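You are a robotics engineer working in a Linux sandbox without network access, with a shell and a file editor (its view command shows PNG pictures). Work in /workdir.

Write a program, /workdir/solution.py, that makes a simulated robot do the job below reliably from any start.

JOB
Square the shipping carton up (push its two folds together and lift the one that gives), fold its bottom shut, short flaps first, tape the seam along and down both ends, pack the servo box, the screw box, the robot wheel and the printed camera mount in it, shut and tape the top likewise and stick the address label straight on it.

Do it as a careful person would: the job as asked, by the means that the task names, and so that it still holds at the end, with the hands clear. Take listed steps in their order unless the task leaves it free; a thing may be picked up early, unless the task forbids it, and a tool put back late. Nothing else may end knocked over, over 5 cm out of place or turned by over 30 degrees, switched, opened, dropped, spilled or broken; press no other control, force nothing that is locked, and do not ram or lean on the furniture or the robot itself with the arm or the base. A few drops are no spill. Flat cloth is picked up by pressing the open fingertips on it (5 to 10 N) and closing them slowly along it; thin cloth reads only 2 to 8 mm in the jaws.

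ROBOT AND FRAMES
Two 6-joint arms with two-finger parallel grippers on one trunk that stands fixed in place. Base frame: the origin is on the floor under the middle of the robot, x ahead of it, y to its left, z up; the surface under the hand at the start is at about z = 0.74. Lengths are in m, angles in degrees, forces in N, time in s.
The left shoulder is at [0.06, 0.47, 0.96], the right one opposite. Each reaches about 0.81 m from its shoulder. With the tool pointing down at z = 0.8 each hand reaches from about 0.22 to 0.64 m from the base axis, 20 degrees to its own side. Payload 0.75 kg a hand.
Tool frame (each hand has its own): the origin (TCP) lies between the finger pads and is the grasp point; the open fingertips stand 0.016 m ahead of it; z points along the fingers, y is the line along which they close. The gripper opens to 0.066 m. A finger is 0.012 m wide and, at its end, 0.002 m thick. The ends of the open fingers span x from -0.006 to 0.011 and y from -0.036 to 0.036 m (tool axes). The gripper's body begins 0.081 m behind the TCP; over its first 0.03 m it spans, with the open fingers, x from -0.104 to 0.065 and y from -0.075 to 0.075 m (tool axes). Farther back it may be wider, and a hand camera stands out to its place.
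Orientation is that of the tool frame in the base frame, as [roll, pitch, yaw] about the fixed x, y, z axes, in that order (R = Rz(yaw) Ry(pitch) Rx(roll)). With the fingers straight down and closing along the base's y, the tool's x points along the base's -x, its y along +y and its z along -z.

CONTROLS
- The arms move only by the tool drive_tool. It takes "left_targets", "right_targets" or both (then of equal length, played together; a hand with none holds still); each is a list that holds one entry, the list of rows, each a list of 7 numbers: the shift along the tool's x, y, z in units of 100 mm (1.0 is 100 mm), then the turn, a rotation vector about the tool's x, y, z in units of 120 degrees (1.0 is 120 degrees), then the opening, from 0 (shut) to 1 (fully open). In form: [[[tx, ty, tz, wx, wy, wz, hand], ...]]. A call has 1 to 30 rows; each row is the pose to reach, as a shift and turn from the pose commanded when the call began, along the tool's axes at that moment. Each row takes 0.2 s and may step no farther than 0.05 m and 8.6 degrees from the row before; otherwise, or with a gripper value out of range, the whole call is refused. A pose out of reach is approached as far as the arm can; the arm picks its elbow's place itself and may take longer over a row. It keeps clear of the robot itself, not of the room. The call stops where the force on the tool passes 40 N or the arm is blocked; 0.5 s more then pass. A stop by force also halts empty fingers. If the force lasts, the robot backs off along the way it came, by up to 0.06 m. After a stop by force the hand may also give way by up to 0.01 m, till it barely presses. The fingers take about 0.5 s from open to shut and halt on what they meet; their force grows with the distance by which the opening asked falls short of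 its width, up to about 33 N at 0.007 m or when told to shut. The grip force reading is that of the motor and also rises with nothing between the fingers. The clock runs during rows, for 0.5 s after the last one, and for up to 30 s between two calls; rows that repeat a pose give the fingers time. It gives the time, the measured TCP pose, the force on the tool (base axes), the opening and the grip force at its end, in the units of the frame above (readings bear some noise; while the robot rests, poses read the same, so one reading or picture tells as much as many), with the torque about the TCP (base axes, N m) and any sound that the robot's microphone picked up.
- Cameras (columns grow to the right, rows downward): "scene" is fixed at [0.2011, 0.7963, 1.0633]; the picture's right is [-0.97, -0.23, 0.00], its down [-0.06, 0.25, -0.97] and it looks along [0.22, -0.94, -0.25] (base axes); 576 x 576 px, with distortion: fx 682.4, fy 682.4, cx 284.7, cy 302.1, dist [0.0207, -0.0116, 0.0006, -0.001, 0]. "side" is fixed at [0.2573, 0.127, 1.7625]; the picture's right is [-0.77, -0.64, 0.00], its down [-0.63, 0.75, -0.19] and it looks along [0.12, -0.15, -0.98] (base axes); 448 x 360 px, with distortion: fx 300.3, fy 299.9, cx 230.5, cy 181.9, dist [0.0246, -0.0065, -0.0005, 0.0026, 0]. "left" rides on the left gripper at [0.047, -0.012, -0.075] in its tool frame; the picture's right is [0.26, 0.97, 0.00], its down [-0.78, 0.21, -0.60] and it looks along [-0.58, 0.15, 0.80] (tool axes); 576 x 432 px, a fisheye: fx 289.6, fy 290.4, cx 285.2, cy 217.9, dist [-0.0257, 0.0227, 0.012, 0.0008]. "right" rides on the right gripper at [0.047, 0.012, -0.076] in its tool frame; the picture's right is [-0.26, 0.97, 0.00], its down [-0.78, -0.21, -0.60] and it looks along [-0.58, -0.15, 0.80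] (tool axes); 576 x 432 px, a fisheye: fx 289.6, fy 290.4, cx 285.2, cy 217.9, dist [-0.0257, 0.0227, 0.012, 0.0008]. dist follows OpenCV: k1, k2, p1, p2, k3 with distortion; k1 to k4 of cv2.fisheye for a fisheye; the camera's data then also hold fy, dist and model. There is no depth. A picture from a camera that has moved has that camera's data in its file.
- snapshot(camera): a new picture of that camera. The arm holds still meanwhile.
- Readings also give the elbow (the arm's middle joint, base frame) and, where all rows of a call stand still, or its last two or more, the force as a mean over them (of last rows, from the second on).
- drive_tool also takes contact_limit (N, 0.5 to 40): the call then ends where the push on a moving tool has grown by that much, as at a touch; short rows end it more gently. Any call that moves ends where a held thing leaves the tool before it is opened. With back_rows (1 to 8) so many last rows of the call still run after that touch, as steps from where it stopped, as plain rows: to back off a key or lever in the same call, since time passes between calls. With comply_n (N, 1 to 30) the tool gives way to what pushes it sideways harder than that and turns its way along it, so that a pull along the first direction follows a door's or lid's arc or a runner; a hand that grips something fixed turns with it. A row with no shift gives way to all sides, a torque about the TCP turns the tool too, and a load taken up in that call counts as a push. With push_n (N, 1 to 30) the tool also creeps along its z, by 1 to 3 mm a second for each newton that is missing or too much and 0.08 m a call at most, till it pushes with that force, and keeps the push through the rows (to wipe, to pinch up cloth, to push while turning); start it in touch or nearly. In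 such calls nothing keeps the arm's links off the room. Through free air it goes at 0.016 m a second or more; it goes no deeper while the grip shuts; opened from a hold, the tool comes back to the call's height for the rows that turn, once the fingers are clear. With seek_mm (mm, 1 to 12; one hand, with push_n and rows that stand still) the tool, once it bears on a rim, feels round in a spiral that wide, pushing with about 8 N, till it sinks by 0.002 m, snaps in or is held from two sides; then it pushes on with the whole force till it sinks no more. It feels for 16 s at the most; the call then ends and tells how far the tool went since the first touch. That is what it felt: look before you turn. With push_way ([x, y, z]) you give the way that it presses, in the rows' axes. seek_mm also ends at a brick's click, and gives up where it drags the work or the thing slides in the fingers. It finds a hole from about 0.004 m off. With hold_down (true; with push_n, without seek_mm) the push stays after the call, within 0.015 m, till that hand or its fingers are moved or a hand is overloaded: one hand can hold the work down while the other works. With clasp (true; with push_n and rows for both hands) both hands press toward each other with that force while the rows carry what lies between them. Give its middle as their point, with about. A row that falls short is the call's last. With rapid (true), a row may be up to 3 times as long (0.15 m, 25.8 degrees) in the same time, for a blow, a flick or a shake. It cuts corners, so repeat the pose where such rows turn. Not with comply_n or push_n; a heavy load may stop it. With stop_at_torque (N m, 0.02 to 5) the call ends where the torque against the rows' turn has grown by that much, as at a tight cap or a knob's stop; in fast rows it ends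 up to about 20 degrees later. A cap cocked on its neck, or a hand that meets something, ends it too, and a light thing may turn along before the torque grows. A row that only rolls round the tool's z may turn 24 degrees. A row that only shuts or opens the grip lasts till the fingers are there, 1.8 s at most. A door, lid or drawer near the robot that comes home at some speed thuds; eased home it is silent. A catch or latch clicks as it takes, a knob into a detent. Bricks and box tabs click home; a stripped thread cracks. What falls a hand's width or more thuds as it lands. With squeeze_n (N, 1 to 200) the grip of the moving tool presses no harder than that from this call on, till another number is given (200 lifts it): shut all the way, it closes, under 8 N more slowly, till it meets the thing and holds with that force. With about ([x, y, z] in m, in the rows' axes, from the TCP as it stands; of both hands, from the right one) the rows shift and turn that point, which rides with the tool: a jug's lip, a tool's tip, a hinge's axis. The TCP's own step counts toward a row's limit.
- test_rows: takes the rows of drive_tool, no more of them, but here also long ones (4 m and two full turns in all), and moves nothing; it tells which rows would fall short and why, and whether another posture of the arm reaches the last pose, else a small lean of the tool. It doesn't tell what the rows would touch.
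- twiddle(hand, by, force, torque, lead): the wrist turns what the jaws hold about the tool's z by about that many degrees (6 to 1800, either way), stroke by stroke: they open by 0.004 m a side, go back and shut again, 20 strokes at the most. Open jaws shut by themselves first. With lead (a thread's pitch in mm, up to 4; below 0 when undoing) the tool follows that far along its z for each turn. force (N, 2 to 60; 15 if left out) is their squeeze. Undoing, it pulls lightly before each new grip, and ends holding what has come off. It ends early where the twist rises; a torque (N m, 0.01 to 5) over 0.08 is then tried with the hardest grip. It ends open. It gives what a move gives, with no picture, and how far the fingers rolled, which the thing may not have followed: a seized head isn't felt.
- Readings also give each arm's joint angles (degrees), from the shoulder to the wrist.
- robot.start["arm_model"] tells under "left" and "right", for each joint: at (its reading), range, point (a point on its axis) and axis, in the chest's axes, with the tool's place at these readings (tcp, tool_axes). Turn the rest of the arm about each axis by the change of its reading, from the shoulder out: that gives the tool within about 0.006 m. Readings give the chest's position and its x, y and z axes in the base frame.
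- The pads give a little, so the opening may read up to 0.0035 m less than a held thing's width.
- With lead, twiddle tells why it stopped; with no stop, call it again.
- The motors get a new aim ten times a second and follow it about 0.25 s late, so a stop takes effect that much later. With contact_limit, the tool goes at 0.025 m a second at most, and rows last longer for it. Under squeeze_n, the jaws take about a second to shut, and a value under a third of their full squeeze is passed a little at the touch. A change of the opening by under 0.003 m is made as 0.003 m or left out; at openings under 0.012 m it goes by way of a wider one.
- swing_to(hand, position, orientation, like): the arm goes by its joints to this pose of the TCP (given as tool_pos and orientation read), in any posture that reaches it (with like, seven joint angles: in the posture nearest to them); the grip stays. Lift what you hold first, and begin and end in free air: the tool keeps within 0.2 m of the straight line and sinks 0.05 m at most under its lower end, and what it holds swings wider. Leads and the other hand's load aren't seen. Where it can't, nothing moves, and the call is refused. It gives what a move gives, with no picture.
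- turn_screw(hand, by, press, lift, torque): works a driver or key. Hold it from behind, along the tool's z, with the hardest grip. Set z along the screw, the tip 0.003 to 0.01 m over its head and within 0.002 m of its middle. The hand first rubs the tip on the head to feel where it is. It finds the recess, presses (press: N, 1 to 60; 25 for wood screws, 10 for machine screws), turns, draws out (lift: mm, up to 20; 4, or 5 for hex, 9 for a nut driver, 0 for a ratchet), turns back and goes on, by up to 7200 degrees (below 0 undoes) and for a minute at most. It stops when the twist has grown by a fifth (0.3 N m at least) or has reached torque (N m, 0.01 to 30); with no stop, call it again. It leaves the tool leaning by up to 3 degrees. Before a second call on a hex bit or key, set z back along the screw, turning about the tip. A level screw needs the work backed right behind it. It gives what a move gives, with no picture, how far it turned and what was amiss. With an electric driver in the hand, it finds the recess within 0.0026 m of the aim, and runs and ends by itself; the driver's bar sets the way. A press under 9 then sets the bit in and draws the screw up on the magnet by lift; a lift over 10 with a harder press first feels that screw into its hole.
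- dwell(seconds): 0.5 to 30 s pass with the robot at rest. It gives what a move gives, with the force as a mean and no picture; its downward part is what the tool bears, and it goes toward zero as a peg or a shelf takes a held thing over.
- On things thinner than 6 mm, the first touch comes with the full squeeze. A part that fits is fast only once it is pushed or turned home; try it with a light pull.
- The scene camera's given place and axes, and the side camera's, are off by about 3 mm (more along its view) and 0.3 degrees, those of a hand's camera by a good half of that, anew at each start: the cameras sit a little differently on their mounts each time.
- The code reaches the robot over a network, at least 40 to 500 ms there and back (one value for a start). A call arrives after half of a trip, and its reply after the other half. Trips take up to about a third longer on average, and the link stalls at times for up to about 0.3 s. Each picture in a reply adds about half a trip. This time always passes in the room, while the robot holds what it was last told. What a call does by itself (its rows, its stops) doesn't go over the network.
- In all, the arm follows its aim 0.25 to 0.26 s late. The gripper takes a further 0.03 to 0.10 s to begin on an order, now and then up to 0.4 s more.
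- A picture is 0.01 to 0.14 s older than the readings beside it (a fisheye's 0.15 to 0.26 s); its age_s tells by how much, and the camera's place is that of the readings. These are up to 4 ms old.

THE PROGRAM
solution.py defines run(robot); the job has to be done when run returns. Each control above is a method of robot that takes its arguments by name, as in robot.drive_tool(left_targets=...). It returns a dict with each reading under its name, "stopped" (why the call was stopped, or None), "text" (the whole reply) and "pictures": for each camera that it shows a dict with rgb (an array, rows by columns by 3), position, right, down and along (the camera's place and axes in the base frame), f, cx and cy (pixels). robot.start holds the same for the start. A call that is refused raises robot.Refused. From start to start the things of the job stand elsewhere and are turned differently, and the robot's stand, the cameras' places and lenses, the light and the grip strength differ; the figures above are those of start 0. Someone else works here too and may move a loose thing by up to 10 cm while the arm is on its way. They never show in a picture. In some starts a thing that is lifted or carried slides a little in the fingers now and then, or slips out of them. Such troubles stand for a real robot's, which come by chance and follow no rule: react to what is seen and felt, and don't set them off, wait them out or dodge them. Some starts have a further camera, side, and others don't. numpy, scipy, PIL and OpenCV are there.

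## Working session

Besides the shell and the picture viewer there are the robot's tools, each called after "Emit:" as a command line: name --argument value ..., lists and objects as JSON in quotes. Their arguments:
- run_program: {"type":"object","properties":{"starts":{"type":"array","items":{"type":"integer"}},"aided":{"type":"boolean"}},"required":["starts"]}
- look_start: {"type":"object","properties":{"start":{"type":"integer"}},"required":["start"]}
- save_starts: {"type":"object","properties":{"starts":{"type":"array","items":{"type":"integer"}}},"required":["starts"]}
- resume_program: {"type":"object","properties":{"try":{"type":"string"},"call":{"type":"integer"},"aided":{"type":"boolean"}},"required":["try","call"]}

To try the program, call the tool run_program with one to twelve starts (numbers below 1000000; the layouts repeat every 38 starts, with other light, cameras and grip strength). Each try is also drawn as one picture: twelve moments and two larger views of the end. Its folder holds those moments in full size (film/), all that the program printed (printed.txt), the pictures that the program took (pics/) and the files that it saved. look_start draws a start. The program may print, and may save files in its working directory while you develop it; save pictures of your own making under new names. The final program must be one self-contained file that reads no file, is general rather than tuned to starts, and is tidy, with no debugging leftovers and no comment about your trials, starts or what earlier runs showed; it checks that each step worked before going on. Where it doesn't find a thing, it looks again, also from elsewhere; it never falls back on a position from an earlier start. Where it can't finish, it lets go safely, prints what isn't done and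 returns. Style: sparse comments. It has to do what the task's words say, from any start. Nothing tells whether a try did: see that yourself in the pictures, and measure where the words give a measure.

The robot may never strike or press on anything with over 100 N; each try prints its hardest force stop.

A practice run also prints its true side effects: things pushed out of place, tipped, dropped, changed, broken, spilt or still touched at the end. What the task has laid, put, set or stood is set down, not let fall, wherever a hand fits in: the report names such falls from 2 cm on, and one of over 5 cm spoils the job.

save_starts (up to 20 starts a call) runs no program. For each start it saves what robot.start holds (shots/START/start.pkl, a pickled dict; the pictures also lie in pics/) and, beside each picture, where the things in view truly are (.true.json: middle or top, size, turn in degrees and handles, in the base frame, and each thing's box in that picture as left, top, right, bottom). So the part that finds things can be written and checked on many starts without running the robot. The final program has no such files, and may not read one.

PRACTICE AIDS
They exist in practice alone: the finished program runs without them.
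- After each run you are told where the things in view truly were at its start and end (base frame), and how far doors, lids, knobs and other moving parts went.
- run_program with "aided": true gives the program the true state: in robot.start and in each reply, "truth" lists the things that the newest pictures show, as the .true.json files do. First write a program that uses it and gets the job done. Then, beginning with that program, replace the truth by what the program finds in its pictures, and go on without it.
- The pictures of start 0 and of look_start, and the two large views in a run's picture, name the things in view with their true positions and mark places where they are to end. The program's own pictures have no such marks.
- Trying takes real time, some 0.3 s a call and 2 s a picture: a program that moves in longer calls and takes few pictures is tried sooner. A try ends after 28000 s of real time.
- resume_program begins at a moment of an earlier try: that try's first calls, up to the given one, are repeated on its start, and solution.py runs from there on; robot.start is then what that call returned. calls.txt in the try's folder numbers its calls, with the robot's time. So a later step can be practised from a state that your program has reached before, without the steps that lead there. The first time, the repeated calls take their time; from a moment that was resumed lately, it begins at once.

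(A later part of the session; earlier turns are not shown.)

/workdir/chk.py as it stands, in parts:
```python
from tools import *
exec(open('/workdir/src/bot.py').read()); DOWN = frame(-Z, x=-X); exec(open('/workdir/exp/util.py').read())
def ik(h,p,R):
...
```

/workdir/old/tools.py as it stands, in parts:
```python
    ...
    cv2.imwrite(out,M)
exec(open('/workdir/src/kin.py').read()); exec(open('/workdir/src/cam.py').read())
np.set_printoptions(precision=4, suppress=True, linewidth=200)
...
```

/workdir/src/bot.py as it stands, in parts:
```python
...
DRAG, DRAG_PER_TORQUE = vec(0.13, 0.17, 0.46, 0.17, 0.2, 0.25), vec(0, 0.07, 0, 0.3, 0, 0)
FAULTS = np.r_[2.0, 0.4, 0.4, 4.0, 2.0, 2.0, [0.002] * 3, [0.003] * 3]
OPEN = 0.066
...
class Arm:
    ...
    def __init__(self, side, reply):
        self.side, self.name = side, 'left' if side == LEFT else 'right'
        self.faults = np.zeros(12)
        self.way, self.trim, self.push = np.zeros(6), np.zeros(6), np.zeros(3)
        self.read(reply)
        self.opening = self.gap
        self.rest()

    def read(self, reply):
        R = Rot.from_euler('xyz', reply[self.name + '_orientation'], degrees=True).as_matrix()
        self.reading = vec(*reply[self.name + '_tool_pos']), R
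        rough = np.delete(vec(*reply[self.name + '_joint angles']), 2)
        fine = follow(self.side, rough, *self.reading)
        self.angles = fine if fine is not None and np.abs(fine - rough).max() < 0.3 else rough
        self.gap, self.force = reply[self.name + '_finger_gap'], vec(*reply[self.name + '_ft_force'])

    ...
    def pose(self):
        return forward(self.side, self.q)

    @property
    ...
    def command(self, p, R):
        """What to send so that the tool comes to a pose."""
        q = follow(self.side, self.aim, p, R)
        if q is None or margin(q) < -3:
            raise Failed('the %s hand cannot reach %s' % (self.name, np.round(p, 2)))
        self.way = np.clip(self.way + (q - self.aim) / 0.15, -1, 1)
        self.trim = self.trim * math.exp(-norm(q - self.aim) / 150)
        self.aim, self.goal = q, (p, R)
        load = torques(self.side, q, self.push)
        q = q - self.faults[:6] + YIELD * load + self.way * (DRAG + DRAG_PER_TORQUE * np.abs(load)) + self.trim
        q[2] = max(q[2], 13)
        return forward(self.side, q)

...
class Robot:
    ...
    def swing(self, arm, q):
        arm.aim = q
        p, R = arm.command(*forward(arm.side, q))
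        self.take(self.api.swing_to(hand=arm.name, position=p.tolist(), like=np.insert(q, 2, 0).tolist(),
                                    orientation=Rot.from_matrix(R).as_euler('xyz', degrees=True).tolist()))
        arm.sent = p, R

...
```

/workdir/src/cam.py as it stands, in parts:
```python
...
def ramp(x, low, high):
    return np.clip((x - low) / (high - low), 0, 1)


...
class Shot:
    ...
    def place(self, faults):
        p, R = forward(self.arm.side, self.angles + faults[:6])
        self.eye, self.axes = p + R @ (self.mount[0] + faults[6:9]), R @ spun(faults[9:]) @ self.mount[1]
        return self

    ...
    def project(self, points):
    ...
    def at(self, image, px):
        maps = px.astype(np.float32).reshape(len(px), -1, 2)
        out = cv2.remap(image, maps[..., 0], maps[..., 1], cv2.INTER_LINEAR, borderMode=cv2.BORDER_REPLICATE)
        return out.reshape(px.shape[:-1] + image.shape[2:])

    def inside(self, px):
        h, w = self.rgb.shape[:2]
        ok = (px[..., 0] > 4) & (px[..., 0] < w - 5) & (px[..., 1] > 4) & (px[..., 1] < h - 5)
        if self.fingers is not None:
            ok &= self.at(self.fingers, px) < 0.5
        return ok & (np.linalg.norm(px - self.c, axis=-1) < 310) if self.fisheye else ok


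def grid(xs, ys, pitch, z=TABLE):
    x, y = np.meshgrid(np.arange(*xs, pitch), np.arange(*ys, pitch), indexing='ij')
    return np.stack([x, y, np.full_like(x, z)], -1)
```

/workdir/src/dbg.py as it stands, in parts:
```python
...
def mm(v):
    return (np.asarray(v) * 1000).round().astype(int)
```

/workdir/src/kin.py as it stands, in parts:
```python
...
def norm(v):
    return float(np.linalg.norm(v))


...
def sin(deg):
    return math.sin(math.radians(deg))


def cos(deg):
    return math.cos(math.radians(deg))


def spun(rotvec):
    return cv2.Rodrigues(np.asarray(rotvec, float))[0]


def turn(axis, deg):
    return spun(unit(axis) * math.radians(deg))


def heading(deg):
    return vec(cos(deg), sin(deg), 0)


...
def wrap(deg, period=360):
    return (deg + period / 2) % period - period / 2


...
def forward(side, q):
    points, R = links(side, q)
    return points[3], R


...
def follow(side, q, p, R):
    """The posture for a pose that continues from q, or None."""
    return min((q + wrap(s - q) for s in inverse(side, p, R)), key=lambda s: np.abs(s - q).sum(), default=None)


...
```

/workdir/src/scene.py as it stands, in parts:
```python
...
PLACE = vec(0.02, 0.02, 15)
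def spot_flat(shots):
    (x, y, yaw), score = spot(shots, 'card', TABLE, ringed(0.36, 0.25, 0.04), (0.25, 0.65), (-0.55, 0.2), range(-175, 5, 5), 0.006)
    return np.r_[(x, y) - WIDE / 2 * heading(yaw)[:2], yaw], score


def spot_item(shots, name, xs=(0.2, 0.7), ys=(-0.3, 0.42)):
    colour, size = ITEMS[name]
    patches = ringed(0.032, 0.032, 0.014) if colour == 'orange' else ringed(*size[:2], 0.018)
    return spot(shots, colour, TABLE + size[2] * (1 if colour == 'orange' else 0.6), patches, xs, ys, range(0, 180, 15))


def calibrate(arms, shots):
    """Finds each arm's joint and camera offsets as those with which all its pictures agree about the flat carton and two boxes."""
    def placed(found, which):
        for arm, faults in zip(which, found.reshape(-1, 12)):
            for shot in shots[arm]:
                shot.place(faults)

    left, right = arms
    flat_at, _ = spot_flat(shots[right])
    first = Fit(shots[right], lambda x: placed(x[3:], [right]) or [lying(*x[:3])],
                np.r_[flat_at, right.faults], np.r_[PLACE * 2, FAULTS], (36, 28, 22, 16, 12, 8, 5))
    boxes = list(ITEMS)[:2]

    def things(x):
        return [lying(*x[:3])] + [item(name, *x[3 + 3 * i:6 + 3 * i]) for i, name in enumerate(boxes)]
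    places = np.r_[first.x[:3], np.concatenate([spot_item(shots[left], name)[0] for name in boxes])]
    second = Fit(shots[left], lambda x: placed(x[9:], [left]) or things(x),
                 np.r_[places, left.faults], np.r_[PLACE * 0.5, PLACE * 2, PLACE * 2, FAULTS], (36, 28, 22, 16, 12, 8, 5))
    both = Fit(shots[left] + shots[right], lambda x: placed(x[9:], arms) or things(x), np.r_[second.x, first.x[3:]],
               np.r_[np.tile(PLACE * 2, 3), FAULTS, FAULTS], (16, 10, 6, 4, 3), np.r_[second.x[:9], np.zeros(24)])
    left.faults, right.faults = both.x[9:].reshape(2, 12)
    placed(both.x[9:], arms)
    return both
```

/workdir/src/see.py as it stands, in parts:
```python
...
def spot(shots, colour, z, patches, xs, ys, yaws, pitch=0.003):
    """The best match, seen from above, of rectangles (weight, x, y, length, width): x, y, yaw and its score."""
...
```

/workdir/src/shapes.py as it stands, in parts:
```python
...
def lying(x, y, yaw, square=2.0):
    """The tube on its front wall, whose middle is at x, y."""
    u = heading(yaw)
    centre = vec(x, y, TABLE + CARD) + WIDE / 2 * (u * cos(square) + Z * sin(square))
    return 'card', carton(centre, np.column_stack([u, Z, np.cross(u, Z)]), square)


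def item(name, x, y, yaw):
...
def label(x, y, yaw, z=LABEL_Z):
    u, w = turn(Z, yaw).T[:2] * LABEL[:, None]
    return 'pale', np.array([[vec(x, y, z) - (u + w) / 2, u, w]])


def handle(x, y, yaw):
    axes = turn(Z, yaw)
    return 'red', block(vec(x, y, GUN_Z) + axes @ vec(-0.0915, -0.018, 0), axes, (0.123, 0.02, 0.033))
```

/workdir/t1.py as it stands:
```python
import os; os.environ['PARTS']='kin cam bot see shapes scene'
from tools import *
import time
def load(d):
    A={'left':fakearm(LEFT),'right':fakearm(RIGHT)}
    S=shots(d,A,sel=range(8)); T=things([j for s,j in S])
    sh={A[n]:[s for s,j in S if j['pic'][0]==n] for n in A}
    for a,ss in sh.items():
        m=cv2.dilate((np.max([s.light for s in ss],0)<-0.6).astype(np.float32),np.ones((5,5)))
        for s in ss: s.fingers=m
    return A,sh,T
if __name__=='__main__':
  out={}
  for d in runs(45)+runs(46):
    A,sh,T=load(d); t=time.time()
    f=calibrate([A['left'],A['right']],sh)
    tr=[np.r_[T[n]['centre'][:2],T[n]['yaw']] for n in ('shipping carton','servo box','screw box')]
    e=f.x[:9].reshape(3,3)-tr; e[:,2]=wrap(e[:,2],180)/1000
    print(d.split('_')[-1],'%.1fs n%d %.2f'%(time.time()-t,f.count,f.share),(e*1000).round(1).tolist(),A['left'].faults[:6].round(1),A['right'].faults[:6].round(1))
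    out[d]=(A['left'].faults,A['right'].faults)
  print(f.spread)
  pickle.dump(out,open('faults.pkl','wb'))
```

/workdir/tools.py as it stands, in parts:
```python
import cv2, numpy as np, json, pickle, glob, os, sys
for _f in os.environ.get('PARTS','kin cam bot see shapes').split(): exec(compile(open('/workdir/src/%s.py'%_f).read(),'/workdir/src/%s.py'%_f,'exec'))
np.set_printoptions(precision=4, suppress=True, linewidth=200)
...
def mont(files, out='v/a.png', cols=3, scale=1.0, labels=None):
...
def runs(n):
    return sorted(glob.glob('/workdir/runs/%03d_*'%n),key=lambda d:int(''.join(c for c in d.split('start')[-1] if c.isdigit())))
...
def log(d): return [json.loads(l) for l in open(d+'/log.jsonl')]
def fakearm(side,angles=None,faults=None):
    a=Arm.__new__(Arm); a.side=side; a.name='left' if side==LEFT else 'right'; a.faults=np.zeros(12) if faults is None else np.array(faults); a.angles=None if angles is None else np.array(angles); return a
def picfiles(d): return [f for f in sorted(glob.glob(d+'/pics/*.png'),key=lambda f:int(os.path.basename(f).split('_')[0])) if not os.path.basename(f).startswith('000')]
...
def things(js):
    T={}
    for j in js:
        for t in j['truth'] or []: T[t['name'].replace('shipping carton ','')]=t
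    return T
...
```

```bash
cd /workdir; cat > t2.py <<'E'
from t1 import *
F=pickle.load(open('faults.pkl','rb'))
def place(s,f):
    s.place(f[:12]); s.eye=s.eye+f[12:15]
for d in runs(45)+runs(46):
    A,sh,T=load(d)
    tr=[np.r_[T[n]['centre'][:2],T[n]['yaw']] for n in ('shipping carton','servo box','screw box')]
    def things_(x): return [lying(*x[:3]),item('servo box',*x[3:6]),item('screw box',*x[6:9])]
    out=[]
    for k,n in enumerate(('left','right')):
        a=A[n]
        def model(x):
            for s in sh[a]: place(s,x)
            return things_(np.concatenate(tr))
        f=Fit(sh[a],model,np.r_[F[d][k],0,0,0],np.r_[FAULTS,0.01,0.01,0.01],(24,16,10,6,4,3),np.zeros(15))
        p0,R0=forward(a.side,np.array([51.4,14.3,84.9,0,81.6,51.1])); p1,R1=forward(a.side,np.array([51.4,14.3,84.9,0,81.6,51.1])+f.x[:6])
        out.append('%.2f %s shift %s tcp %s'%(f.share,f.x[:6].round(1),mm(f.x[12:]),mm(p1-p0+f.x[12:])))
    print(d.split('_')[-1],*out)
E
python3 t2.py
```

```text
start0 0.97 [ 0.1  0.5 -0.   0.9 -1.1  1.1] shift [5 3 8] tcp [ 5 -2  4] 0.98 [-0.4 -0.1  0.1  2.9  0.4  4.4] shift [ 6 -6 -1] tcp [-1 -3  0]
start1 0.96 [-0.3  0.2  0.2  2.  -0.1  0.4] shift [6 3 6] tcp [2 0 3] 0.96 [ 1.2  0.1  0.2 -3.1 -0.1 -1.8] shift [4 0 0] tcp [ 5 -2 -1]
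start2 0.99 [-0.7  0.2  0.1  1.1  0.9 -2.5] shift [ 3 -1  2] tcp [2 3 1] 0.98 [ 0.7  0.  -0.3 -1.2  0.2 -0.3] shift [ 2  0 -3] tcp [ 2  1 -1]
start3 0.99 [ 0.2  0.2  0.4 -0.4  0.2  0.5] shift [ 3 -1  4] tcp [2 1 1] 0.98 [-0.3 -0.1  0.1  1.3  1.6  3.1] shift [ 8 -2 -1] tcp [ 2 -5  0]
start4 0.96 [ 0.8 -0.   0.2  0.   2.3 -3.4] shift [21  1  0] tcp [11  5 -1] 0.99 [ 0.3  0.  -0.1  1.9 -2.6  0.1] shift [-4 -4 -3] tcp [-5  8 -2]
start5 0.90 [ 1.  -0.4 -0.7 -0.3 -1.3 -0.8] shift [ 4 -1  2] tcp [  3 -10   8] 0.98 [-0.2  0.1  0.5  1.3  0.7  4.9] shift [6 0 2] tcp [ 0 -1 -1]
start6 0.94 [-0.2  0.1  0.5  1.   0.6 -0.7] shift [1 2 9] tcp [-2  4  6] 0.98 [ 1.5  0.2  0.2 -2.7 -1.5  0.5] shift [-2 -3  2] tcp [-1  2  0]
start7 0.99 [-0.4  0.2 -0.1  1.5  0.3  1.8] shift [2 1 3] tcp [0 0 2] 0.95 [ 0.1 -0.2 -0.2 -0.4  1.   1.3] shift [ 4  3 -3] tcp [3 0 0]
start8 0.98 [-0.3  0.2  0.6  0.4 -2.6 -0.4] shift [-8 -3  4] tcp [-3 -7  0] 0.98 [ 0.5  0.   0.1 -0.8  1.7  4.8] shift [ 8 -1 -1] tcp [ 4 -5 -2]
start9 0.99 [ 0.8  0.4  0.2  0.1 -1.  -2.6] shift [8 3 6] tcp [ 5 -3  2] 0.98 [ 1.2  0.1  0.2 -0.6 -0.4  0.8] shift [ 9 -2 -2] tcp [ 4  3 -4]
start10 0.99 [ 1.5  0.8  0.6 -4.2 -2.1  1. ] shift [ 3 -1  9] tcp [ 9 -3  0] 0.98 [-0.1 -0.1  0.   0.9  1.4  2.6] shift [ 4 -2 -1] tcp [-1 -5  0]
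start11 0.96 [-0.5 -0.1 -0.1  1.6  0.8 -0.8] shift [ 2 -1  1] tcp [-1  0  3] 0.99 [-0.7  0.   0.3  2.3 -0.4 -3.4] shift [ 1 -1 -1] tcp [-2  1 -2]
start12 0.97 [ 0.2  0.2  0.1  1.1 -2.2  0.9] shift [-2  3  4] tcp [-1 -6  3] 0.95 [ 0.4 -0.2 -0.2 -1.1 -0.6  0. ] shift [-2  1 -5] tcp [ 1  2 -3]
```

```bash
cd /workdir; python3 - <<'E'
s=open('src/bot.py').read()
s=s.replace("FAULTS = np.r_[2.0, 0.4, 0.4, 4.0, 2.0, 2.0, [0.002] * 3, [0.003] * 3]","FAULTS = np.r_[1.2, 0.3, 0.3, 3.0, 2.0, 3.0, [0.002] * 3, [0.003] * 3, [0.005] * 3]")
s=s.replace("self.faults = np.zeros(12)","self.faults = 0 * FAULTS")
s=s.replace("""        return forward(self.side, self.q)
""","""        p, R = forward(self.side, self.q)
        return p + self.faults[12:], R
""")
s=s.replace("q = follow(self.side, self.aim, p, R)\n        if q is None or","q = follow(self.side, self.aim, p - self.faults[12:], R)\n        if q is None or")
s=s.replace("""        p, R = arm.command(*forward(arm.side, q))
""","""        p, R = forward(arm.side, q)
        p, R = arm.command(p + arm.faults[12:], R)
""")
open('src/bot.py','w').write(s)
s=open('src/cam.py').read()
s=s.replace("self.eye, self.axes = p + R @ (self.mount[0] + faults[6:9]), R @ spun(faults[9:]) @ self.mount[1]","self.eye, self.axes = p + R @ (self.mount[0] + faults[6:9]) + faults[12:], R @ spun(faults[9:12]) @ self.mount[1]")
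s=s.replace("""    'pale':""","""    'slate': lambda a, b, v: ramp(v, -0.5, -0.8) * ramp(a, 0.1, 0.02) * ramp(b, -0.1, -0.02) * ramp(b - a, 0.75, 0.55),
    'pale':""")
open('src/cam.py','w').write(s)
s=open('src/scene.py').read()
s=s.replace("found.reshape(-1, 12)","found.reshape(len(which), -1)").replace("np.r_[second.x[:9], np.zeros(24)]","np.r_[second.x[:9], 0 * FAULTS, 0 * FAULTS]").replace("reshape(2, 12)","reshape(2, -1)")
s+='''

def find_item(shots, name, **area):
    place, score = spot_item(shots, name, **area)
    if score < 0.25:
        return None
    if name == 'robot wheel':
        return place
    fits = [Fit(shots, lambda x: [item(name, *x)], place + (0, 0, k), PLACE, (10, 6, 4, 3)) for k in (0, 45, 90, 135)]
    best = max(fits, key=lambda fit: fit.share)
    return best.x if best.share > 0.3 else None


def find_label(shots):
    patches = (-1, 0, 0, 0.17, 0.17), (1, 0, 0, 0.115, 0.115), (-1, -0.026, 0, *LABEL), (0, -0.08, 0, 0.04, 0.2)
    (x, y, yaw), score = spot(shots, 'slate', LABEL_Z, patches, (0.35, 0.75), (-0.3, 0.4), range(-70, 71, 7), 0.004)
    fit = Fit(shots, lambda x: [label(*x)], (x - 0.026 * cos(yaw), y - 0.026 * sin(yaw), yaw), PLACE, (10, 6, 4, 3))
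    return fit.x, score, fit.share


def find_gun(shots):
    patches = (-1, -0.035, 0, 0.28, 0.11), (1, -0.09, -0.018, 0.12, 0.022), (1, 0.036, 0.01, 0.05, 0.05)
    place, score = spot(shots, 'red', GUN_Z + 0.02, patches, (0.3, 0.65), (-0.75, -0.2), range(-60, 61, 5), 0.004)
    fit = Fit(shots, lambda x: [handle(*x)], place, PLACE, (10, 6, 4, 3))
    return fit.x, score, fit.share, place
'''
open('src/scene.py','w').write(s)
s=open('tools.py').read().replace("np.zeros(12) if faults is None else np.array(faults)","np.zeros(15) if faults is None else np.r_[faults,np.zeros(3)][:15]").replace("'kin cam bot see shapes'","'kin cam bot see shapes scene'")
open('tools.py','w').write(s)
E
python3 t1.py | cut -c1-110 | head -13
cat > t2.py <<'E'
from t1 import *
F=pickle.load(open('faults.pkl','rb'))
ims=[]
for d in runs(45)+runs(46):
    A,sh,T=load(d); al=[]
    for k,n in enumerate(('left','right')):
        A[n].faults=F[d][k]; al+=[s.place(F[d][k]) for s in sh[A[n]]]
    t0=time.time()
    c=Fit(al,lambda x:[lying(*x)],spot_flat(al)[0],PLACE).x
    tc=np.r_[T['shipping carton']['centre'][:2],T['shipping carton']['yaw']]
    def err(x,n,per=180,off=0):
        if x is None: return None
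        if n not in T: return np.round(x,3)
        p=tc[:2]+turn(Z,tc[2]-c[2])[:2,:2]@(x[:2]-c[:2])
        return '%d,%d,%d'%(*mm(p-T[n]['centre'][:2]),wrap(x[2]+tc[2]-c[2]-T[n]['yaw']-off,per))
    o=[err(find_item(sh[A['left']],n),n if 'mount' not in n else 'printed camera mount') for n in ITEMS]
    L=find_label(sh[A['left']]); G=find_gun(sh[A['right']])
    print(d.split('_')[-1],'%.1fs'%(time.time()-t0),*o,'| label',err(L[0],'address label',360,90),'%.2f %.2f'%L[1:],'| gun',err(G[0],'red tape gun',360),err(G[3],'red tape gun',360),'%.2f %.2f'%G[1:3],G[0].round(2))
    P=grid((0.15,0.8),(-0.75,0.45),0.002); best=np.zeros(P.shape[:2]); im=np.zeros(P.shape,np.uint8)
    for s in al:
        px=s.project(P); dd=P-s.eye; w=s.inside(px)*(-dd[...,2]/np.linalg.norm(dd,axis=-1))
        im[w>best]=s.at(s.rgb,px)[w>best]; best=np.maximum(w,best)
    im=im[::-1,::-1,::-1].copy()
    for x in (0.2,0.3,0.4,0.5,0.6,0.7): cv2.line(im,(0,int((0.8-x)/0.002)),(600,int((0.8-x)/0.002)),(255,255,0),1)
    for y in (-0.6,-0.4,-0.2,0,0.2,0.4): cv2.line(im,(int((0.45-y)/0.002),0),(int((0.45-y)/0.002),400),(255,255,0),1)
    ims.append(im)
mont(ims[:12],cols=3,labels=range(12))
E
python3 t2.py
```

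```text
start0 1.2s n1604 0.98 [[-5.4, 3.2, 0.3], [-5.7, 2.7, -0.1], [-5.0, 5.3, 0.3]] [ 0.2  0.6  0.1  0.7 -1.1  1.3]
start1 1.2s n1917 0.96 [[-3.0, -1.3, -0.4], [-4.0, -0.6, -0.2], [-4.0, -0.9, 0.4]] [-0.2  0.2  0.1  2.  -0.1  
start2 1.2s n1823 0.99 [[-3.1, 0.1, -0.2], [-2.7, -0.8, 0.0], [-2.1, -0.0, -0.4]] [-0.6  0.2  0.1  1.1  1.  -2
start3 1.2s n1727 0.99 [[-5.7, -0.0, -0.4], [-5.6, 0.8, 0.1], [-4.1, 2.7, 0.1]] [ 0.5  0.2  0.3 -0.5  0.3  0.5
start4 1.2s n1928 0.98 [[-9.7, 10.7, 1.6], [-12.9, 8.2, 1.0], [-17.0, 12.9, 1.6]] [-0.3  0.5  0.2 -0.1  2.1 -3
start5 1.1s n1533 0.93 [[-2.9, 0.3, -0.4], [-4.8, 0.1, 0.2], [-4.1, 1.9, -0.4]] [ 1.1 -0.2 -0.4 -0.4 -1.7 -0.8
start6 1.2s n1877 0.95 [[1.2, 0.4, 0.2], [1.3, 0.4, -0.1], [2.0, 0.0, -0.3]] [-0.3  0.1  0.3  0.9  0.7 -0.8] [
start7 1.2s n1969 0.97 [[-2.2, -2.7, -0.2], [-2.2, -1.9, -0.8], [-0.9, -0.9, -0.6]] [-0.2  0.1 -0.   1.4  0.2 
start8 1.2s n2367 0.98 [[-3.2, -4.5, -0.4], [-1.6, -2.3, -1.1], [2.4, -1.7, -0.4]] [ 0.5  0.1  0.4  0.4 -2.5 -
start9 1.1s n1586 0.99 [[-8.8, 0.0, -0.1], [-10.1, 2.5, -0.3], [-9.1, 0.4, 0.4]] [ 0.9  0.5  0.2  0.1 -0.8 -2.
start10 1.1s n1929 0.99 [[-0.9, 2.8, 0.2], [-2.6, 4.9, 0.7], [-1.5, 4.3, -0.3]] [ 1.3  0.6  0.5 -4.3 -2.   1. 
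start11 1.1s n1713 0.90 [[-1.9, 1.0, -0.2], [-2.9, 0.3, -0.4], [6.0, -7.6, -89.9]] [-0.4 -0.1 -0.1  1.6  0.7 -
start12 1.2s n1991 0.96 [[1.8, -2.2, -0.2], [1.8, -2.8, -0.7], [1.7, -2.4, -0.4]] [ 0.2  0.1  0.   1.1 -2.2  0
start0 0.7s 1,0,0 3,2,0 5,-1,28 1,-2,0 | label 4,0,0 0.52 0.88 | gun 3,-1,-2 -1,4,-2 0.62 0.62 [ 0.44 -0.45  9.4 ]
start1 0.8s -2,0,0 -2,0,0 -4,1,-22 -4,1,0 | label 1,2,0 0.54 0.84 | gun 6,2,1 3,1,-4 0.68 0.89 [ 0.5  -0.41 -4.17]
start2 0.7s -1,-1,0 -1,-1,0 2,0,39 0,0,2 | label 2,-1,0 0.47 0.88 | gun 1,4,0 1,1,-8 0.66 0.69 [ 0.5  -0.54 18.55]
start3 0.8s -1,0,0 -1,2,0 0,1,-36 0,-1,0 | label -1,2,1 0.57 0.82 | gun 5,1,0 3,0,-5 0.64 0.75 [ 0.45 -0.44 -4.06]
start4 0.7s 1,0,0 3,4,0 3,1,76 1,5,0 | label 1,1,0 0.47 0.87 | gun 1,1,0 2,3,-6 0.64 0.71 [ 0.45 -0.37 16.07]
start5 0.8s -3,-1,1 -3,2,0 -4,5,60 0,1,0 | label 0,6,0 0.46 0.60 | gun 7,2,1 8,5,0 0.63 0.83 [  0.46  -0.5  -13.36]
start6 0.7s 1,0,0 2,0,0 4,3,-49 1,6,1 | label 3,-2,0 0.41 0.43 | gun -1,-1,-1 -4,-4,-8 0.61 0.59 [ 0.5  -0.52 -8.18]
start7 0.7s -1,1,0 0,2,0 -1,0,24 2,1,0 | label 3,3,0 0.46 0.66 | gun 3,4,0 6,5,-5 0.58 0.63 [ 0.42 -0.47 10.6 ]
start8 0.8s 0,1,0 3,2,0 1,3,35 5,2,0 | label 9,0,0 0.52 0.70 | gun -2,12,0 0,6,-13 0.57 0.61 [ 0.49 -0.65 28.52]
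start9 0.7s -2,2,0 -1,0,0 2,1,-29 -1,2,1 | label 2,2,0 0.60 0.81 | gun 7,5,0 8,4,-5 0.65 0.70 [ 0.42 -0.51 11.2 ]
start10 0.7s 0,2,0 0,2,0 0,-1,87 0,2,0 | label 1,2,0 0.48 0.97 | gun 0,10,2 4,7,-5 0.64 0.56 [ 0.44 -0.6  13.  ]
start11 0.7s -2,-1,0 -1,-1,0 -2,-1,-36 -2,0,-1 | label -3,1,0 0.41 0.91 | gun 5,3,0 3,5,-1 0.61 0.81 [ 0.57 -0.53  1.87]
start12 0.7s -1,-1,0 -1,-1,0 -1,-1,-44 0,0,-2 | label -1,0,0 0.45 0.98 | gun 2,4,0 1,3,-6 0.68 0.70 [ 0.48 -0.6   2.76]
```

View /workdir/v/a.png

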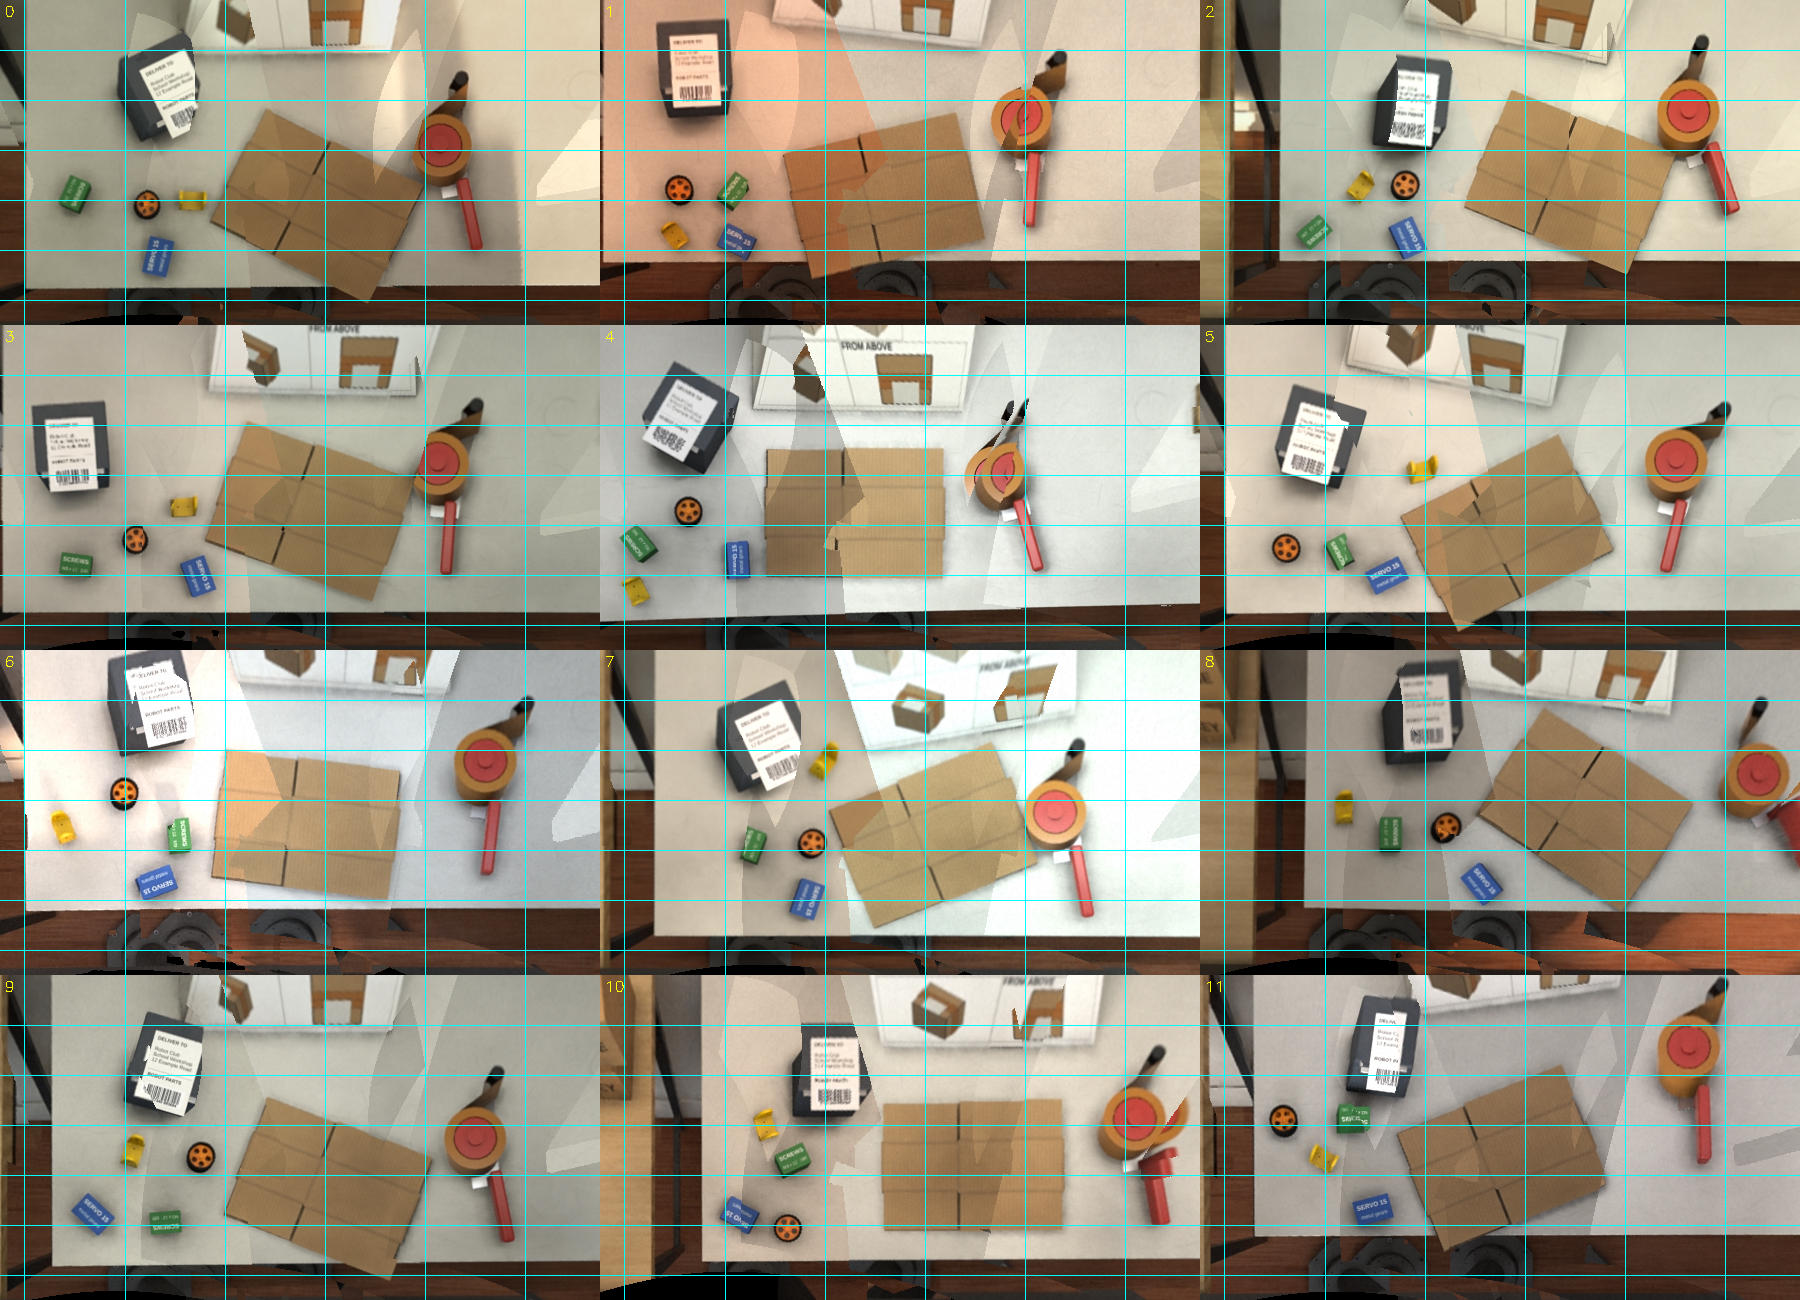

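```bash
cd /workdir
ls runs/007_start1 runs/017_start1; sed -n '/^def run/,$p' runs/017_start1/solution.py; grep -v "^ *$" runs/017_start1/printed.txt | cut -c1-200 | head -40
```

```text
runs/007_start1:
calls.txt
film
film.png
pics
printed.txt
solution.py

runs/017_start1:
calls.txt
cmds.jsonl
film
film.png
pics
printed.txt
solution.py
def run(robot):
    A = Arms(robot)
    u = heading(-77); w = np.cross(Z, u)
    RL = frame(slant(u, 55), x=-w)
    RR = frame(slant(-u, 80), x=-w)
    A.cmd['left'] = (A.pose('left')[0] + vec(-10.2, -18, 2.8) / 1000, RL, 0)
    A.cmd['right'] = (A.pose('right')[0] + vec(-14.3, 40.6, 7.5) / 1000, RR, 0)
    A.look('scene'); A.look('side')
    p, u, th = tube(A)
    rel = A.pose('right')[0] - corner(p, u, th); print('rel', rel @ u, rel @ w, rel[2])
    A.move(left=[(A.pose('left')[0] + 0.002 * Z + 0.005 * u,)], right=[(A.pose('right')[0] - 0.02 * u + 0.004 * Z,)], step=0.01); carton_state(A)
    def at(t, d):
        C = corner(p, u, t)
        return (C + rel - d * unit(C - (p - 0.105 * u)) + 0.006 * Z, RR)
    for t in (40, 50, 60, 70, 80):
        r = A.move(right=[at(t - 5, 0.02), at(t, 0.02)], step=0.01); show(A, 'th %d' % t, r)
        carton_state(A)
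    A.look('scene')
    for t in (70, 60, 50, 40, 30):
        r = A.move(right=[at(t + 5, 0.005), at(t, 0.0)], step=0.01); print(t, end=''); carton_state(A)
    r = A.move(right=[at(30, -0.03)], step=0.01); carton_state(A)
    for k in range(3):
        A.take(robot.dwell(seconds=5)); carton_state(A)
    A.look('scene')
rel 0.0016908609794161365 -0.00294230825422124 0.008736465984479969
    carton [0.409, -0.053, 0.742] yaw -78.0 tilt 0 bbf=0 btf=0 bw=150 ftf=0 lbf=0 ltf=0 lw=30 rbf=-0 rw=30
[th 40] t=37.0
   l p=[0.387  0.06   0.7512] lag=[-2.7 -8.   2. ] dR=1.4 F=[-2.6  5.6  2.2] gap=0.0000 q=[ 44.8  40.2 101.1  63.8  19.7   1.1]
   r p=[ 0.4542 -0.2804  0.8421] lag=[-7.3 23.8  9.3] dR=4.1 F=[ 1.7 -7.5 -2.7] gap=0.0000 q=[21.7 25.9 97.3 10.5 57.1  6.6]
   stops so far: 1, the hardest at 40 N
    carton [0.41, -0.052, 0.742] yaw -79.0 tilt 0 bbf=0 btf=0 bw=145 ftf=0 lbf=0 ltf=0 lw=35 rbf=-0 rw=35
[th 50] t=38.4
   l p=[0.387  0.0601 0.7511] lag=[-2.7 -8.1  2.1] dR=1.4 F=[-2.9  5.4  3.5] gap=0.0000 q=[ 44.8  40.2 101.2  63.8  19.7   1. ]
   r p=[ 0.4533 -0.264   0.8625] lag=[-10.2  25.1   6. ] dR=4.2 F=[ 1.7 -7.5 -0.9] gap=0.0000 q=[23.8 24.7 94.8 10.  60.1  9.6]
   stops so far: 1, the hardest at 40 N
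    carton [0.413, -0.052, 0.742] yaw -79.0 tilt 0 bbf=0 btf=0 bw=135 ftf=0 lbf=0 ltf=0 lw=45 rbf=-0 rw=45
[th 60] t=39.8
   l p=[0.387  0.0602 0.751 ] lag=[-2.7 -8.2  2.2] dR=1.4 F=[-1.6  5.   4.1] gap=0.0000 q=[ 44.8  40.2 101.2  63.8  19.7   1. ]
   r p=[ 0.4525 -0.2448  0.8789] lag=[-13.7  26.3   3.4] dR=4.3 F=[ -0.2 -10.    3.5] gap=0.0000 q=[26.1 24.1 92.3  9.5 62.3 12.8]
   stops so far: 1, the hardest at 40 N
    carton [0.414, -0.052, 0.742] yaw -78.0 tilt 0 bbf=0 btf=0 bw=125 ftf=0 lbf=0 ltf=0 lw=55 rbf=-0 rw=55
[th 70] t=41.3
   l p=[0.387  0.0603 0.7509] lag=[-2.7 -8.3  2.3] dR=1.4 F=[-3.3  5.2  3.9] gap=0.0000 q=[ 44.8  40.2 101.2  63.8  19.7   1. ]
   r p=[ 0.4483 -0.2157  0.8963] lag=[-14.3  19.8  -4.2] dR=3.5 F=[-4.1 -9.5  9.6] gap=0.0000 q=[29.6 24.  88.9  9.3 64.5 16. ]
   stops so far: 1, the hardest at 40 N
    carton [0.415, -0.052, 0.742] yaw -77.0 tilt 0 bbf=0 btf=0 bw=112 ftf=0 lbf=0 ltf=0 lw=68 rbf=-0 rw=68
[th 80] t=42.7
   l p=[0.3871 0.0598 0.7513] lag=[-2.8 -7.8  1.9] dR=1.4 F=[-3.6  5.   5.2] gap=0.0000 q=[ 44.8  40.2 101.1  64.   19.7   1. ]
   r p=[ 0.4352 -0.1806  0.8989] lag=[-6.3  8.8 -1.1] dR=2.1 F=[-5.6 -6.4  1.2] gap=0.0000 q=[34.1 25.3 86.2  9.3 65.5 19.3]
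   stops so far: 1, the hardest at 40 N
    carton [0.414, -0.054, 0.743] yaw -78.0 tilt 1 bbf=0 btf=0 bw=95 ftf=0 lbf=0 ltf=0 lw=85 rbf=-0 rw=85
70    carton [0.412, -0.054, 0.745] yaw -79.0 tilt 1 bbf=0 bw=110 ftf=0 lbf=0 ltf=0 lw=70 rbf=-0 rtf=-0 rw=70
60    carton [0.412, -0.054, 0.746] yaw -79.0 tilt 2 bbf=0 bw=120 ftf=0 lbf=0 ltf=0 lw=60 rbf=-0 rtf=-0 rw=60
50    carton [0.412, -0.054, 0.742] yaw -79.0 tilt 0 bbf=0 btf=0 bw=131 lbf=0 ltf=0 lw=49 rbf=-0 rtf=-0 rw=49
40    carton [0.412, -0.055, 0.742] yaw -79.0 tilt 0 bbf=0 btf=0 bw=146 lbf=0 ltf=0 lw=34 rbf=-0 rtf=-0 rw=34
30    carton [0.412, -0.055, 0.742] yaw -79.0 tilt 0 bbf=0 btf=0 bw=150 lbf=0 ltf=0 lw=30 rbf=-0 rtf=-0 rw=30
    carton [0.412, -0.055, 0.742] yaw -79.0 tilt 0 bw=150 ftf=0 lbf=0 ltf=0 lw=30 rbf=-0 rtf=-0 rw=30
    carton [0.412, -0.056, 0.742] yaw -79.0 tilt 0 bw=150 ftf=0 lbf=0 ltf=0 lw=30 rbf=-0 rtf=-0 rw=30
    carton [0.412, -0.056, 0.742] yaw -79.0 tilt 0 bw=150 ftf=0 lbf=0 ltf=0 lw=30 rbf=-0 rtf=-0 rw=30
    carton [0.412, -0.056, 0.742] yaw -79.0 tilt 0 bw=150 ftf=0 lbf=0 ltf=0 lw=30 rbf=-0 rtf=-0 rw=30
```

```bash
cd /workdir; cat > tab.py <<'E'
from tools import *
out={}
for i in range(38):
    T={}
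    for f in glob.glob(f'shots/{i}/pics/*.true.json'):
        for t in json.load(open(f))['things']: T[t['name']]=t
    r={}
    if 'shipping carton' in T: c=T['shipping carton']; r['flat']=np.r_[c['centre'][:2],c['yaw']]
    else:
        c=T['shipping carton inside']; yaw=c['yaw']; r['flat']=np.r_[np.array((c.get('top') or c['centre'])[:2])+0.045*heading(yaw+90)[:2],yaw]
    for n,k in (('servo box',0),('screw box',0),('robot wheel',0),('printed camera mount',0),('address label',90),('red tape gun',0)):
        if n in T: r[n.replace('printed ','')]=np.r_[T[n]['centre'][:2],T[n]['yaw']+k]
    out[i]=r
for d in runs(45)+runs(46):
    t=things(log(d))['red tape gun']; out[int(d.split('start')[-1])]['red tape gun']=np.r_[t['centre'][:2],t['yaw']]
pickle.dump(out,open('layouts.pkl','wb'))
for i,r in out.items():
    print(i,*['%s %.2f %.2f %d'%(k[:2],*r[k]) for k in ('flat','address label','red tape gun') if k in r],len(r))
E
python3 tab.py
```

```text
0 fl 0.43 -0.12 -117 ad 0.56 0.12 26 re 0.45 -0.45 12 7
1 fl 0.39 -0.04 -77 ad 0.59 0.25 3 re 0.50 -0.41 -5 7
2 fl 0.47 -0.22 -112 ad 0.53 0.04 -6 re 0.51 -0.54 19 7
3 fl 0.46 -0.10 -109 ad 0.50 0.29 4 re 0.46 -0.44 -4 7
4 fl 0.43 0.00 -92 ad 0.56 0.26 -31 re 0.45 -0.38 15 7
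5 fl 0.35 -0.10 -63 ad 0.51 0.22 -16 re 0.46 -0.50 -14 7
6 fl 0.46 -0.09 -97 ad 0.62 0.15 13 re 0.50 -0.52 -7 7
7 fl 0.40 -0.15 -68 ad 0.56 0.13 25 re 0.42 -0.48 11 7
8 fl 0.52 -0.25 -123 ad 0.59 0.03 5 re 0.49 -0.66 29 7
9 fl 0.41 -0.14 -111 ad 0.56 0.13 -16 re 0.42 -0.51 11 7
10 fl 0.41 -0.23 -90 ad 0.54 0.00 0 re 0.44 -0.62 10 7
11 fl 0.40 -0.09 -68 ad 0.58 0.10 -8 re 0.57 -0.53 2 7
12 fl 0.42 -0.16 -90 ad 0.57 0.05 -1 re 0.48 -0.60 2 7
13 fl 0.55 -0.18 -101 ad 0.59 0.05 0 6
14 fl 0.38 -0.06 -115 ad 0.50 0.21 0 6
15 fl 0.41 -0.12 -66 ad 0.58 0.15 -19 6
16 fl 0.39 -0.17 -108 ad 0.56 0.12 11 6
17 fl 0.40 -0.25 -68 ad 0.62 0.03 -16 6
18 fl 0.44 -0.20 -106 ad 0.45 0.04 -4 6
19 fl 0.38 -0.15 -71 ad 0.58 0.08 17 6
20 fl 0.42 -0.19 -77 ad 0.60 0.02 12 6
21 fl 0.46 -0.20 -91 ad 0.54 0.05 0 6
22 fl 0.47 -0.17 -90 ad 0.59 0.05 0 6
23 fl 0.41 -0.06 -85 ad 0.60 0.20 -30 6
24 fl 0.43 -0.22 -92 ad 0.45 -0.03 14 6
25 fl 0.42 -0.05 -69 ad 0.63 0.16 -10 6
26 fl 0.52 -0.12 -90 ad 0.64 0.10 0 6
27 fl 0.40 -0.15 -106 ad 0.56 0.07 17 6
28 fl 0.49 -0.22 -81 ad 0.56 0.07 27 6
29 fl 0.52 -0.13 -95 ad 0.59 0.09 -18 6
30 fl 0.41 -0.23 -90 ad 0.54 0.00 0 6
31 fl 0.45 -0.12 -67 ad 0.57 0.13 -12 6
32 fl 0.35 -0.19 -81 ad 0.51 0.11 -17 6
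33 fl 0.41 -0.17 -105 ad 0.56 0.16 -39 6
34 fl 0.45 -0.08 -82 ad 0.55 0.14 -20 6
35 fl 0.38 -0.15 -100 ad 0.59 0.08 19 6
36 fl 0.41 -0.23 -90 ad 0.54 0.00 0 6
37 fl 0.36 -0.12 -5 ad 0.55 0.12 17 re 0.43 -0.37 10 7
```

```bash
cd /workdir; sed -n '/^def run/,$p' runs/007_start1/solution.py; grep -v "^ *$" runs/007_start1/printed.txt | cut -c1-150 | head -40
```

```text
def run(robot):
    A = Arms(robot)
    T = truth(A)
    c = np.array(T['shipping carton']['centre']); c[2] = 0.74
    u = heading(T['shipping carton']['yaw']); w = np.cross(Z, u)
    A.move(left=[(None, None, 0)], right=[(None, None, 0)])
    RL = frame(slant(u, 55), x=-w)
    RR = frame(slant(-u, 80), x=-w)
    tipL = c - 0.120 * u; tipR = c + 0.275 * u
    pL = tipL - RL[:, 2] * 0.016; pR = tipR - RR[:, 2] * 0.016
    goto(A, 'left', pL + 0.06 * Z, RL, False); goto(A, 'right', pR + 0.06 * Z, RR, False)
    zl = touch_down(A, 'left', pL, RL); zr = touch_down(A, 'right', pR, RR)
    print('touch', zl - pL[2], zr - pR[2])
    pL[2] = zl + 0.003; pR[2] = zr + 0.004
    for d in (0.0, 0.01, 0.02, 0.025, 0.03, 0.035, 0.04, 0.045):
        r = A.move(left=[(pL + d * u,)], right=[(pR - d * u,)]); show(A, 'in %.3f' % d, r)
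        carton_state(A)
    A.look('left'); A.look('right')
    carton_state(A, ['scene'])
    for th in (3, 6, 10, 15, 20, 30):
        t = math.radians(th)
        p = pR - d * u + 0.15 * (math.cos(t) - 1) * u + 0.15 * math.sin(t) * Z
        r = A.move(right=[(p,)], step=0.01); show(A, 'th %d' % th, r)
        carton_state(A, ['scene'] if th % 30 == 0 else [])
[swing] t=3.3
   l p=[0.3632 0.084  0.8113] lag=[-0.3 -1.1  1.8] dR=0.4 F=[ 1.8 -0.4  3.5] gap=0.0000 q=[ 44.5  27.5 110.7  58.7  21.5   5.4]
[swing] t=4.9
   r p=[ 0.453  -0.3143  0.8138] lag=[1.5 0.6 2. ] dR=0.7 F=[2.5 1.  2.9] gap=0.0000 q=[ 17.1  26.9 102.4  12.4  51.3  -3.6]
touch -0.0020064327086238842 0.0013430759518047175
[in 0.000] t=20.6
   l p=[0.3607 0.0859 0.751 ] lag=[ 2.2 -3.   3.1] dR=0.8 F=[-5.5  7.  11.1] gap=0.0000 q=[ 44.6  36.3 110.7  80.9  18.5 -17.7]
   r p=[ 0.453  -0.3149  0.7574] lag=[1.5 1.2 3.7] dR=0.7 F=[-0.6 -1.1  7.3] gap=0.0000 q=[ 16.9  34.1 103.3  14.4  43.4  -6.5]
    carton [0.392, -0.043, 0.742] yaw -77.0 tilt 0 bbf=0 btf=0 bw=178 ftf=0 lbf=0 ltf=0 lw=2 rbf=-0
[in 0.010] t=21.8
   l p=[0.3637 0.0802 0.7533] lag=[0. 0. 0.] dR=0.0 F=[ 2.4 -2.3 -0.3] gap=0.0000 q=[ 44.9  36.5 109.3  77.9  18.4 -13.7]
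   r p=[ 0.4525 -0.3142  0.7578] lag=[0. 0. 0.] dR=0.0 F=[-1.2  0.9  0.3] gap=0.0000 q=[ 17.1  34.1 103.3  14.2  43.5  -5.2]
   stops so far: 1, the hardest at 40 N | stopped in row 1 (left hand): the force on the tool passed its limit at 40 N (the readings are from after th
    carton [0.392, -0.043, 0.742] yaw -77.0 tilt 0 bbf=0 btf=0 bw=178 ftf=0 lbf=0 ltf=0 lw=2 rbf=-0
[in 0.020] t=22.8
   l p=[0.3666 0.0694 0.7526] lag=[ 0.8 -6.   1.5] dR=0.5 F=[-6.5  6.6  4.8] gap=0.0000 q=[ 45.7  37.7 106.5  72.2  18.5  -7. ]
   r p=[ 0.4487 -0.298   0.7595] lag=[1.3 3.8 1.6] dR=0.2 F=[-4.8 -2.5  0.1] gap=0.0000 q=[ 19.4  34.  102.8  13.9  43.7  -2.5]
   stops so far: 1, the hardest at 40 N
    carton [0.392, -0.043, 0.742] yaw -77.0 tilt 0 bbf=0 btf=0 bw=178 ftf=0 lbf=0 ltf=0 lw=2 rbf=-0
[in 0.025] t=23.7
   l p=[0.37   0.067  0.7525] lag=[-1.4 -8.5  1.6] dR=0.7 F=[-7.6 10.5  7.4] gap=0.0000 q=[ 45.7  38.1 105.6  70.2  18.5  -4.6]
   r p=[ 0.4502 -0.3002  0.7599] lag=[-1.3 10.9  1.2] dR=1.0 F=[-5.1 -5.3  0.8] gap=0.0000 q=[ 19.1  34.  102.7  13.6  43.7  -1.7]
   stops so far: 1, the hardest at 40 N
    carton [0.395, -0.045, 0.742] yaw -77.0 tilt 0 bbf=0 btf=0 bw=178 ftf=0 lbf=0 ltf=0 lw=2 rbf=-0
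[in 0.030] t=24.5
   l p=[0.3733 0.0646 0.7526] lag=[ -3.6 -11.    1.5] dR=0.8 F=[-10.4  13.9  11. ] gap=0.0000 q=[ 45.7  38.5 104.5  68.3  18.5  -2.6]
   r p=[ 0.4518 -0.3029  0.76  ] lag=[-4.1 18.5  1.1] dR=1.8 F=[-3.  -8.1  1.1] gap=0.0000 q=[ 18.9  34.  102.6  13.2  43.7  -0.9]
   stops so far: 1, the hardest at 40 N
    carton [0.398, -0.047, 0.742] yaw -78.0 tilt 0 bbf=0 btf=0 bw=178 ftf=0 lbf=0 ltf=0 lw=2 rbf=-0
[in 0.035] t=25.4
   l p=[0.3758 0.0629 0.7527] lag=[ -5.  -14.1   1.4] dR=1.1 F=[-10.6  16.2  11.1] gap=0.0000 q=[ 45.7  38.8 103.7  66.3  18.6  -0.4]
   r p=[ 0.4539 -0.3043  0.7606] lag=[-7.3 24.7  0.5] dR=2.5 F=[ -4.4 -11.3   1.5] gap=0.0000 q=[ 18.7  34.  102.4  12.9  43.7  -0.2]
   stops so far: 1, the hardest at 40 N
    carton [0.4, -0.049, 0.742] yaw -78.0 tilt 0 bbf=0 btf=0 bw=178 ftf=0 lbf=0 ltf=0 lw=2 rbf=-0
[in 0.040] t=26.2
   l p=[0.3787 0.0606 0.7526] lag=[ -6.8 -16.7   1.5] dR=1.2 F=[-12.5  21.   14.1] gap=0.0000 q=[ 45.7  39.2 102.7  64.5  18.7   1.5]
   r p=[ 0.4558 -0.3065  0.7612] lag=[-10.3  31.8  -0.1] dR=3.3 F=[ -4.6 -14.5   3.2] gap=0.0000 q=[ 18.4  34.  102.2  12.5  43.7   0.6]
   stops so far: 1, the hardest at 40 N
    carton [0.403, -0.051, 0.742] yaw -78.0 tilt 0 bbf=0 btf=0 bw=178 ftf=0 lbf=0 ltf=0 lw=2 rbf=-0
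[in 0.045] t=27.0
```

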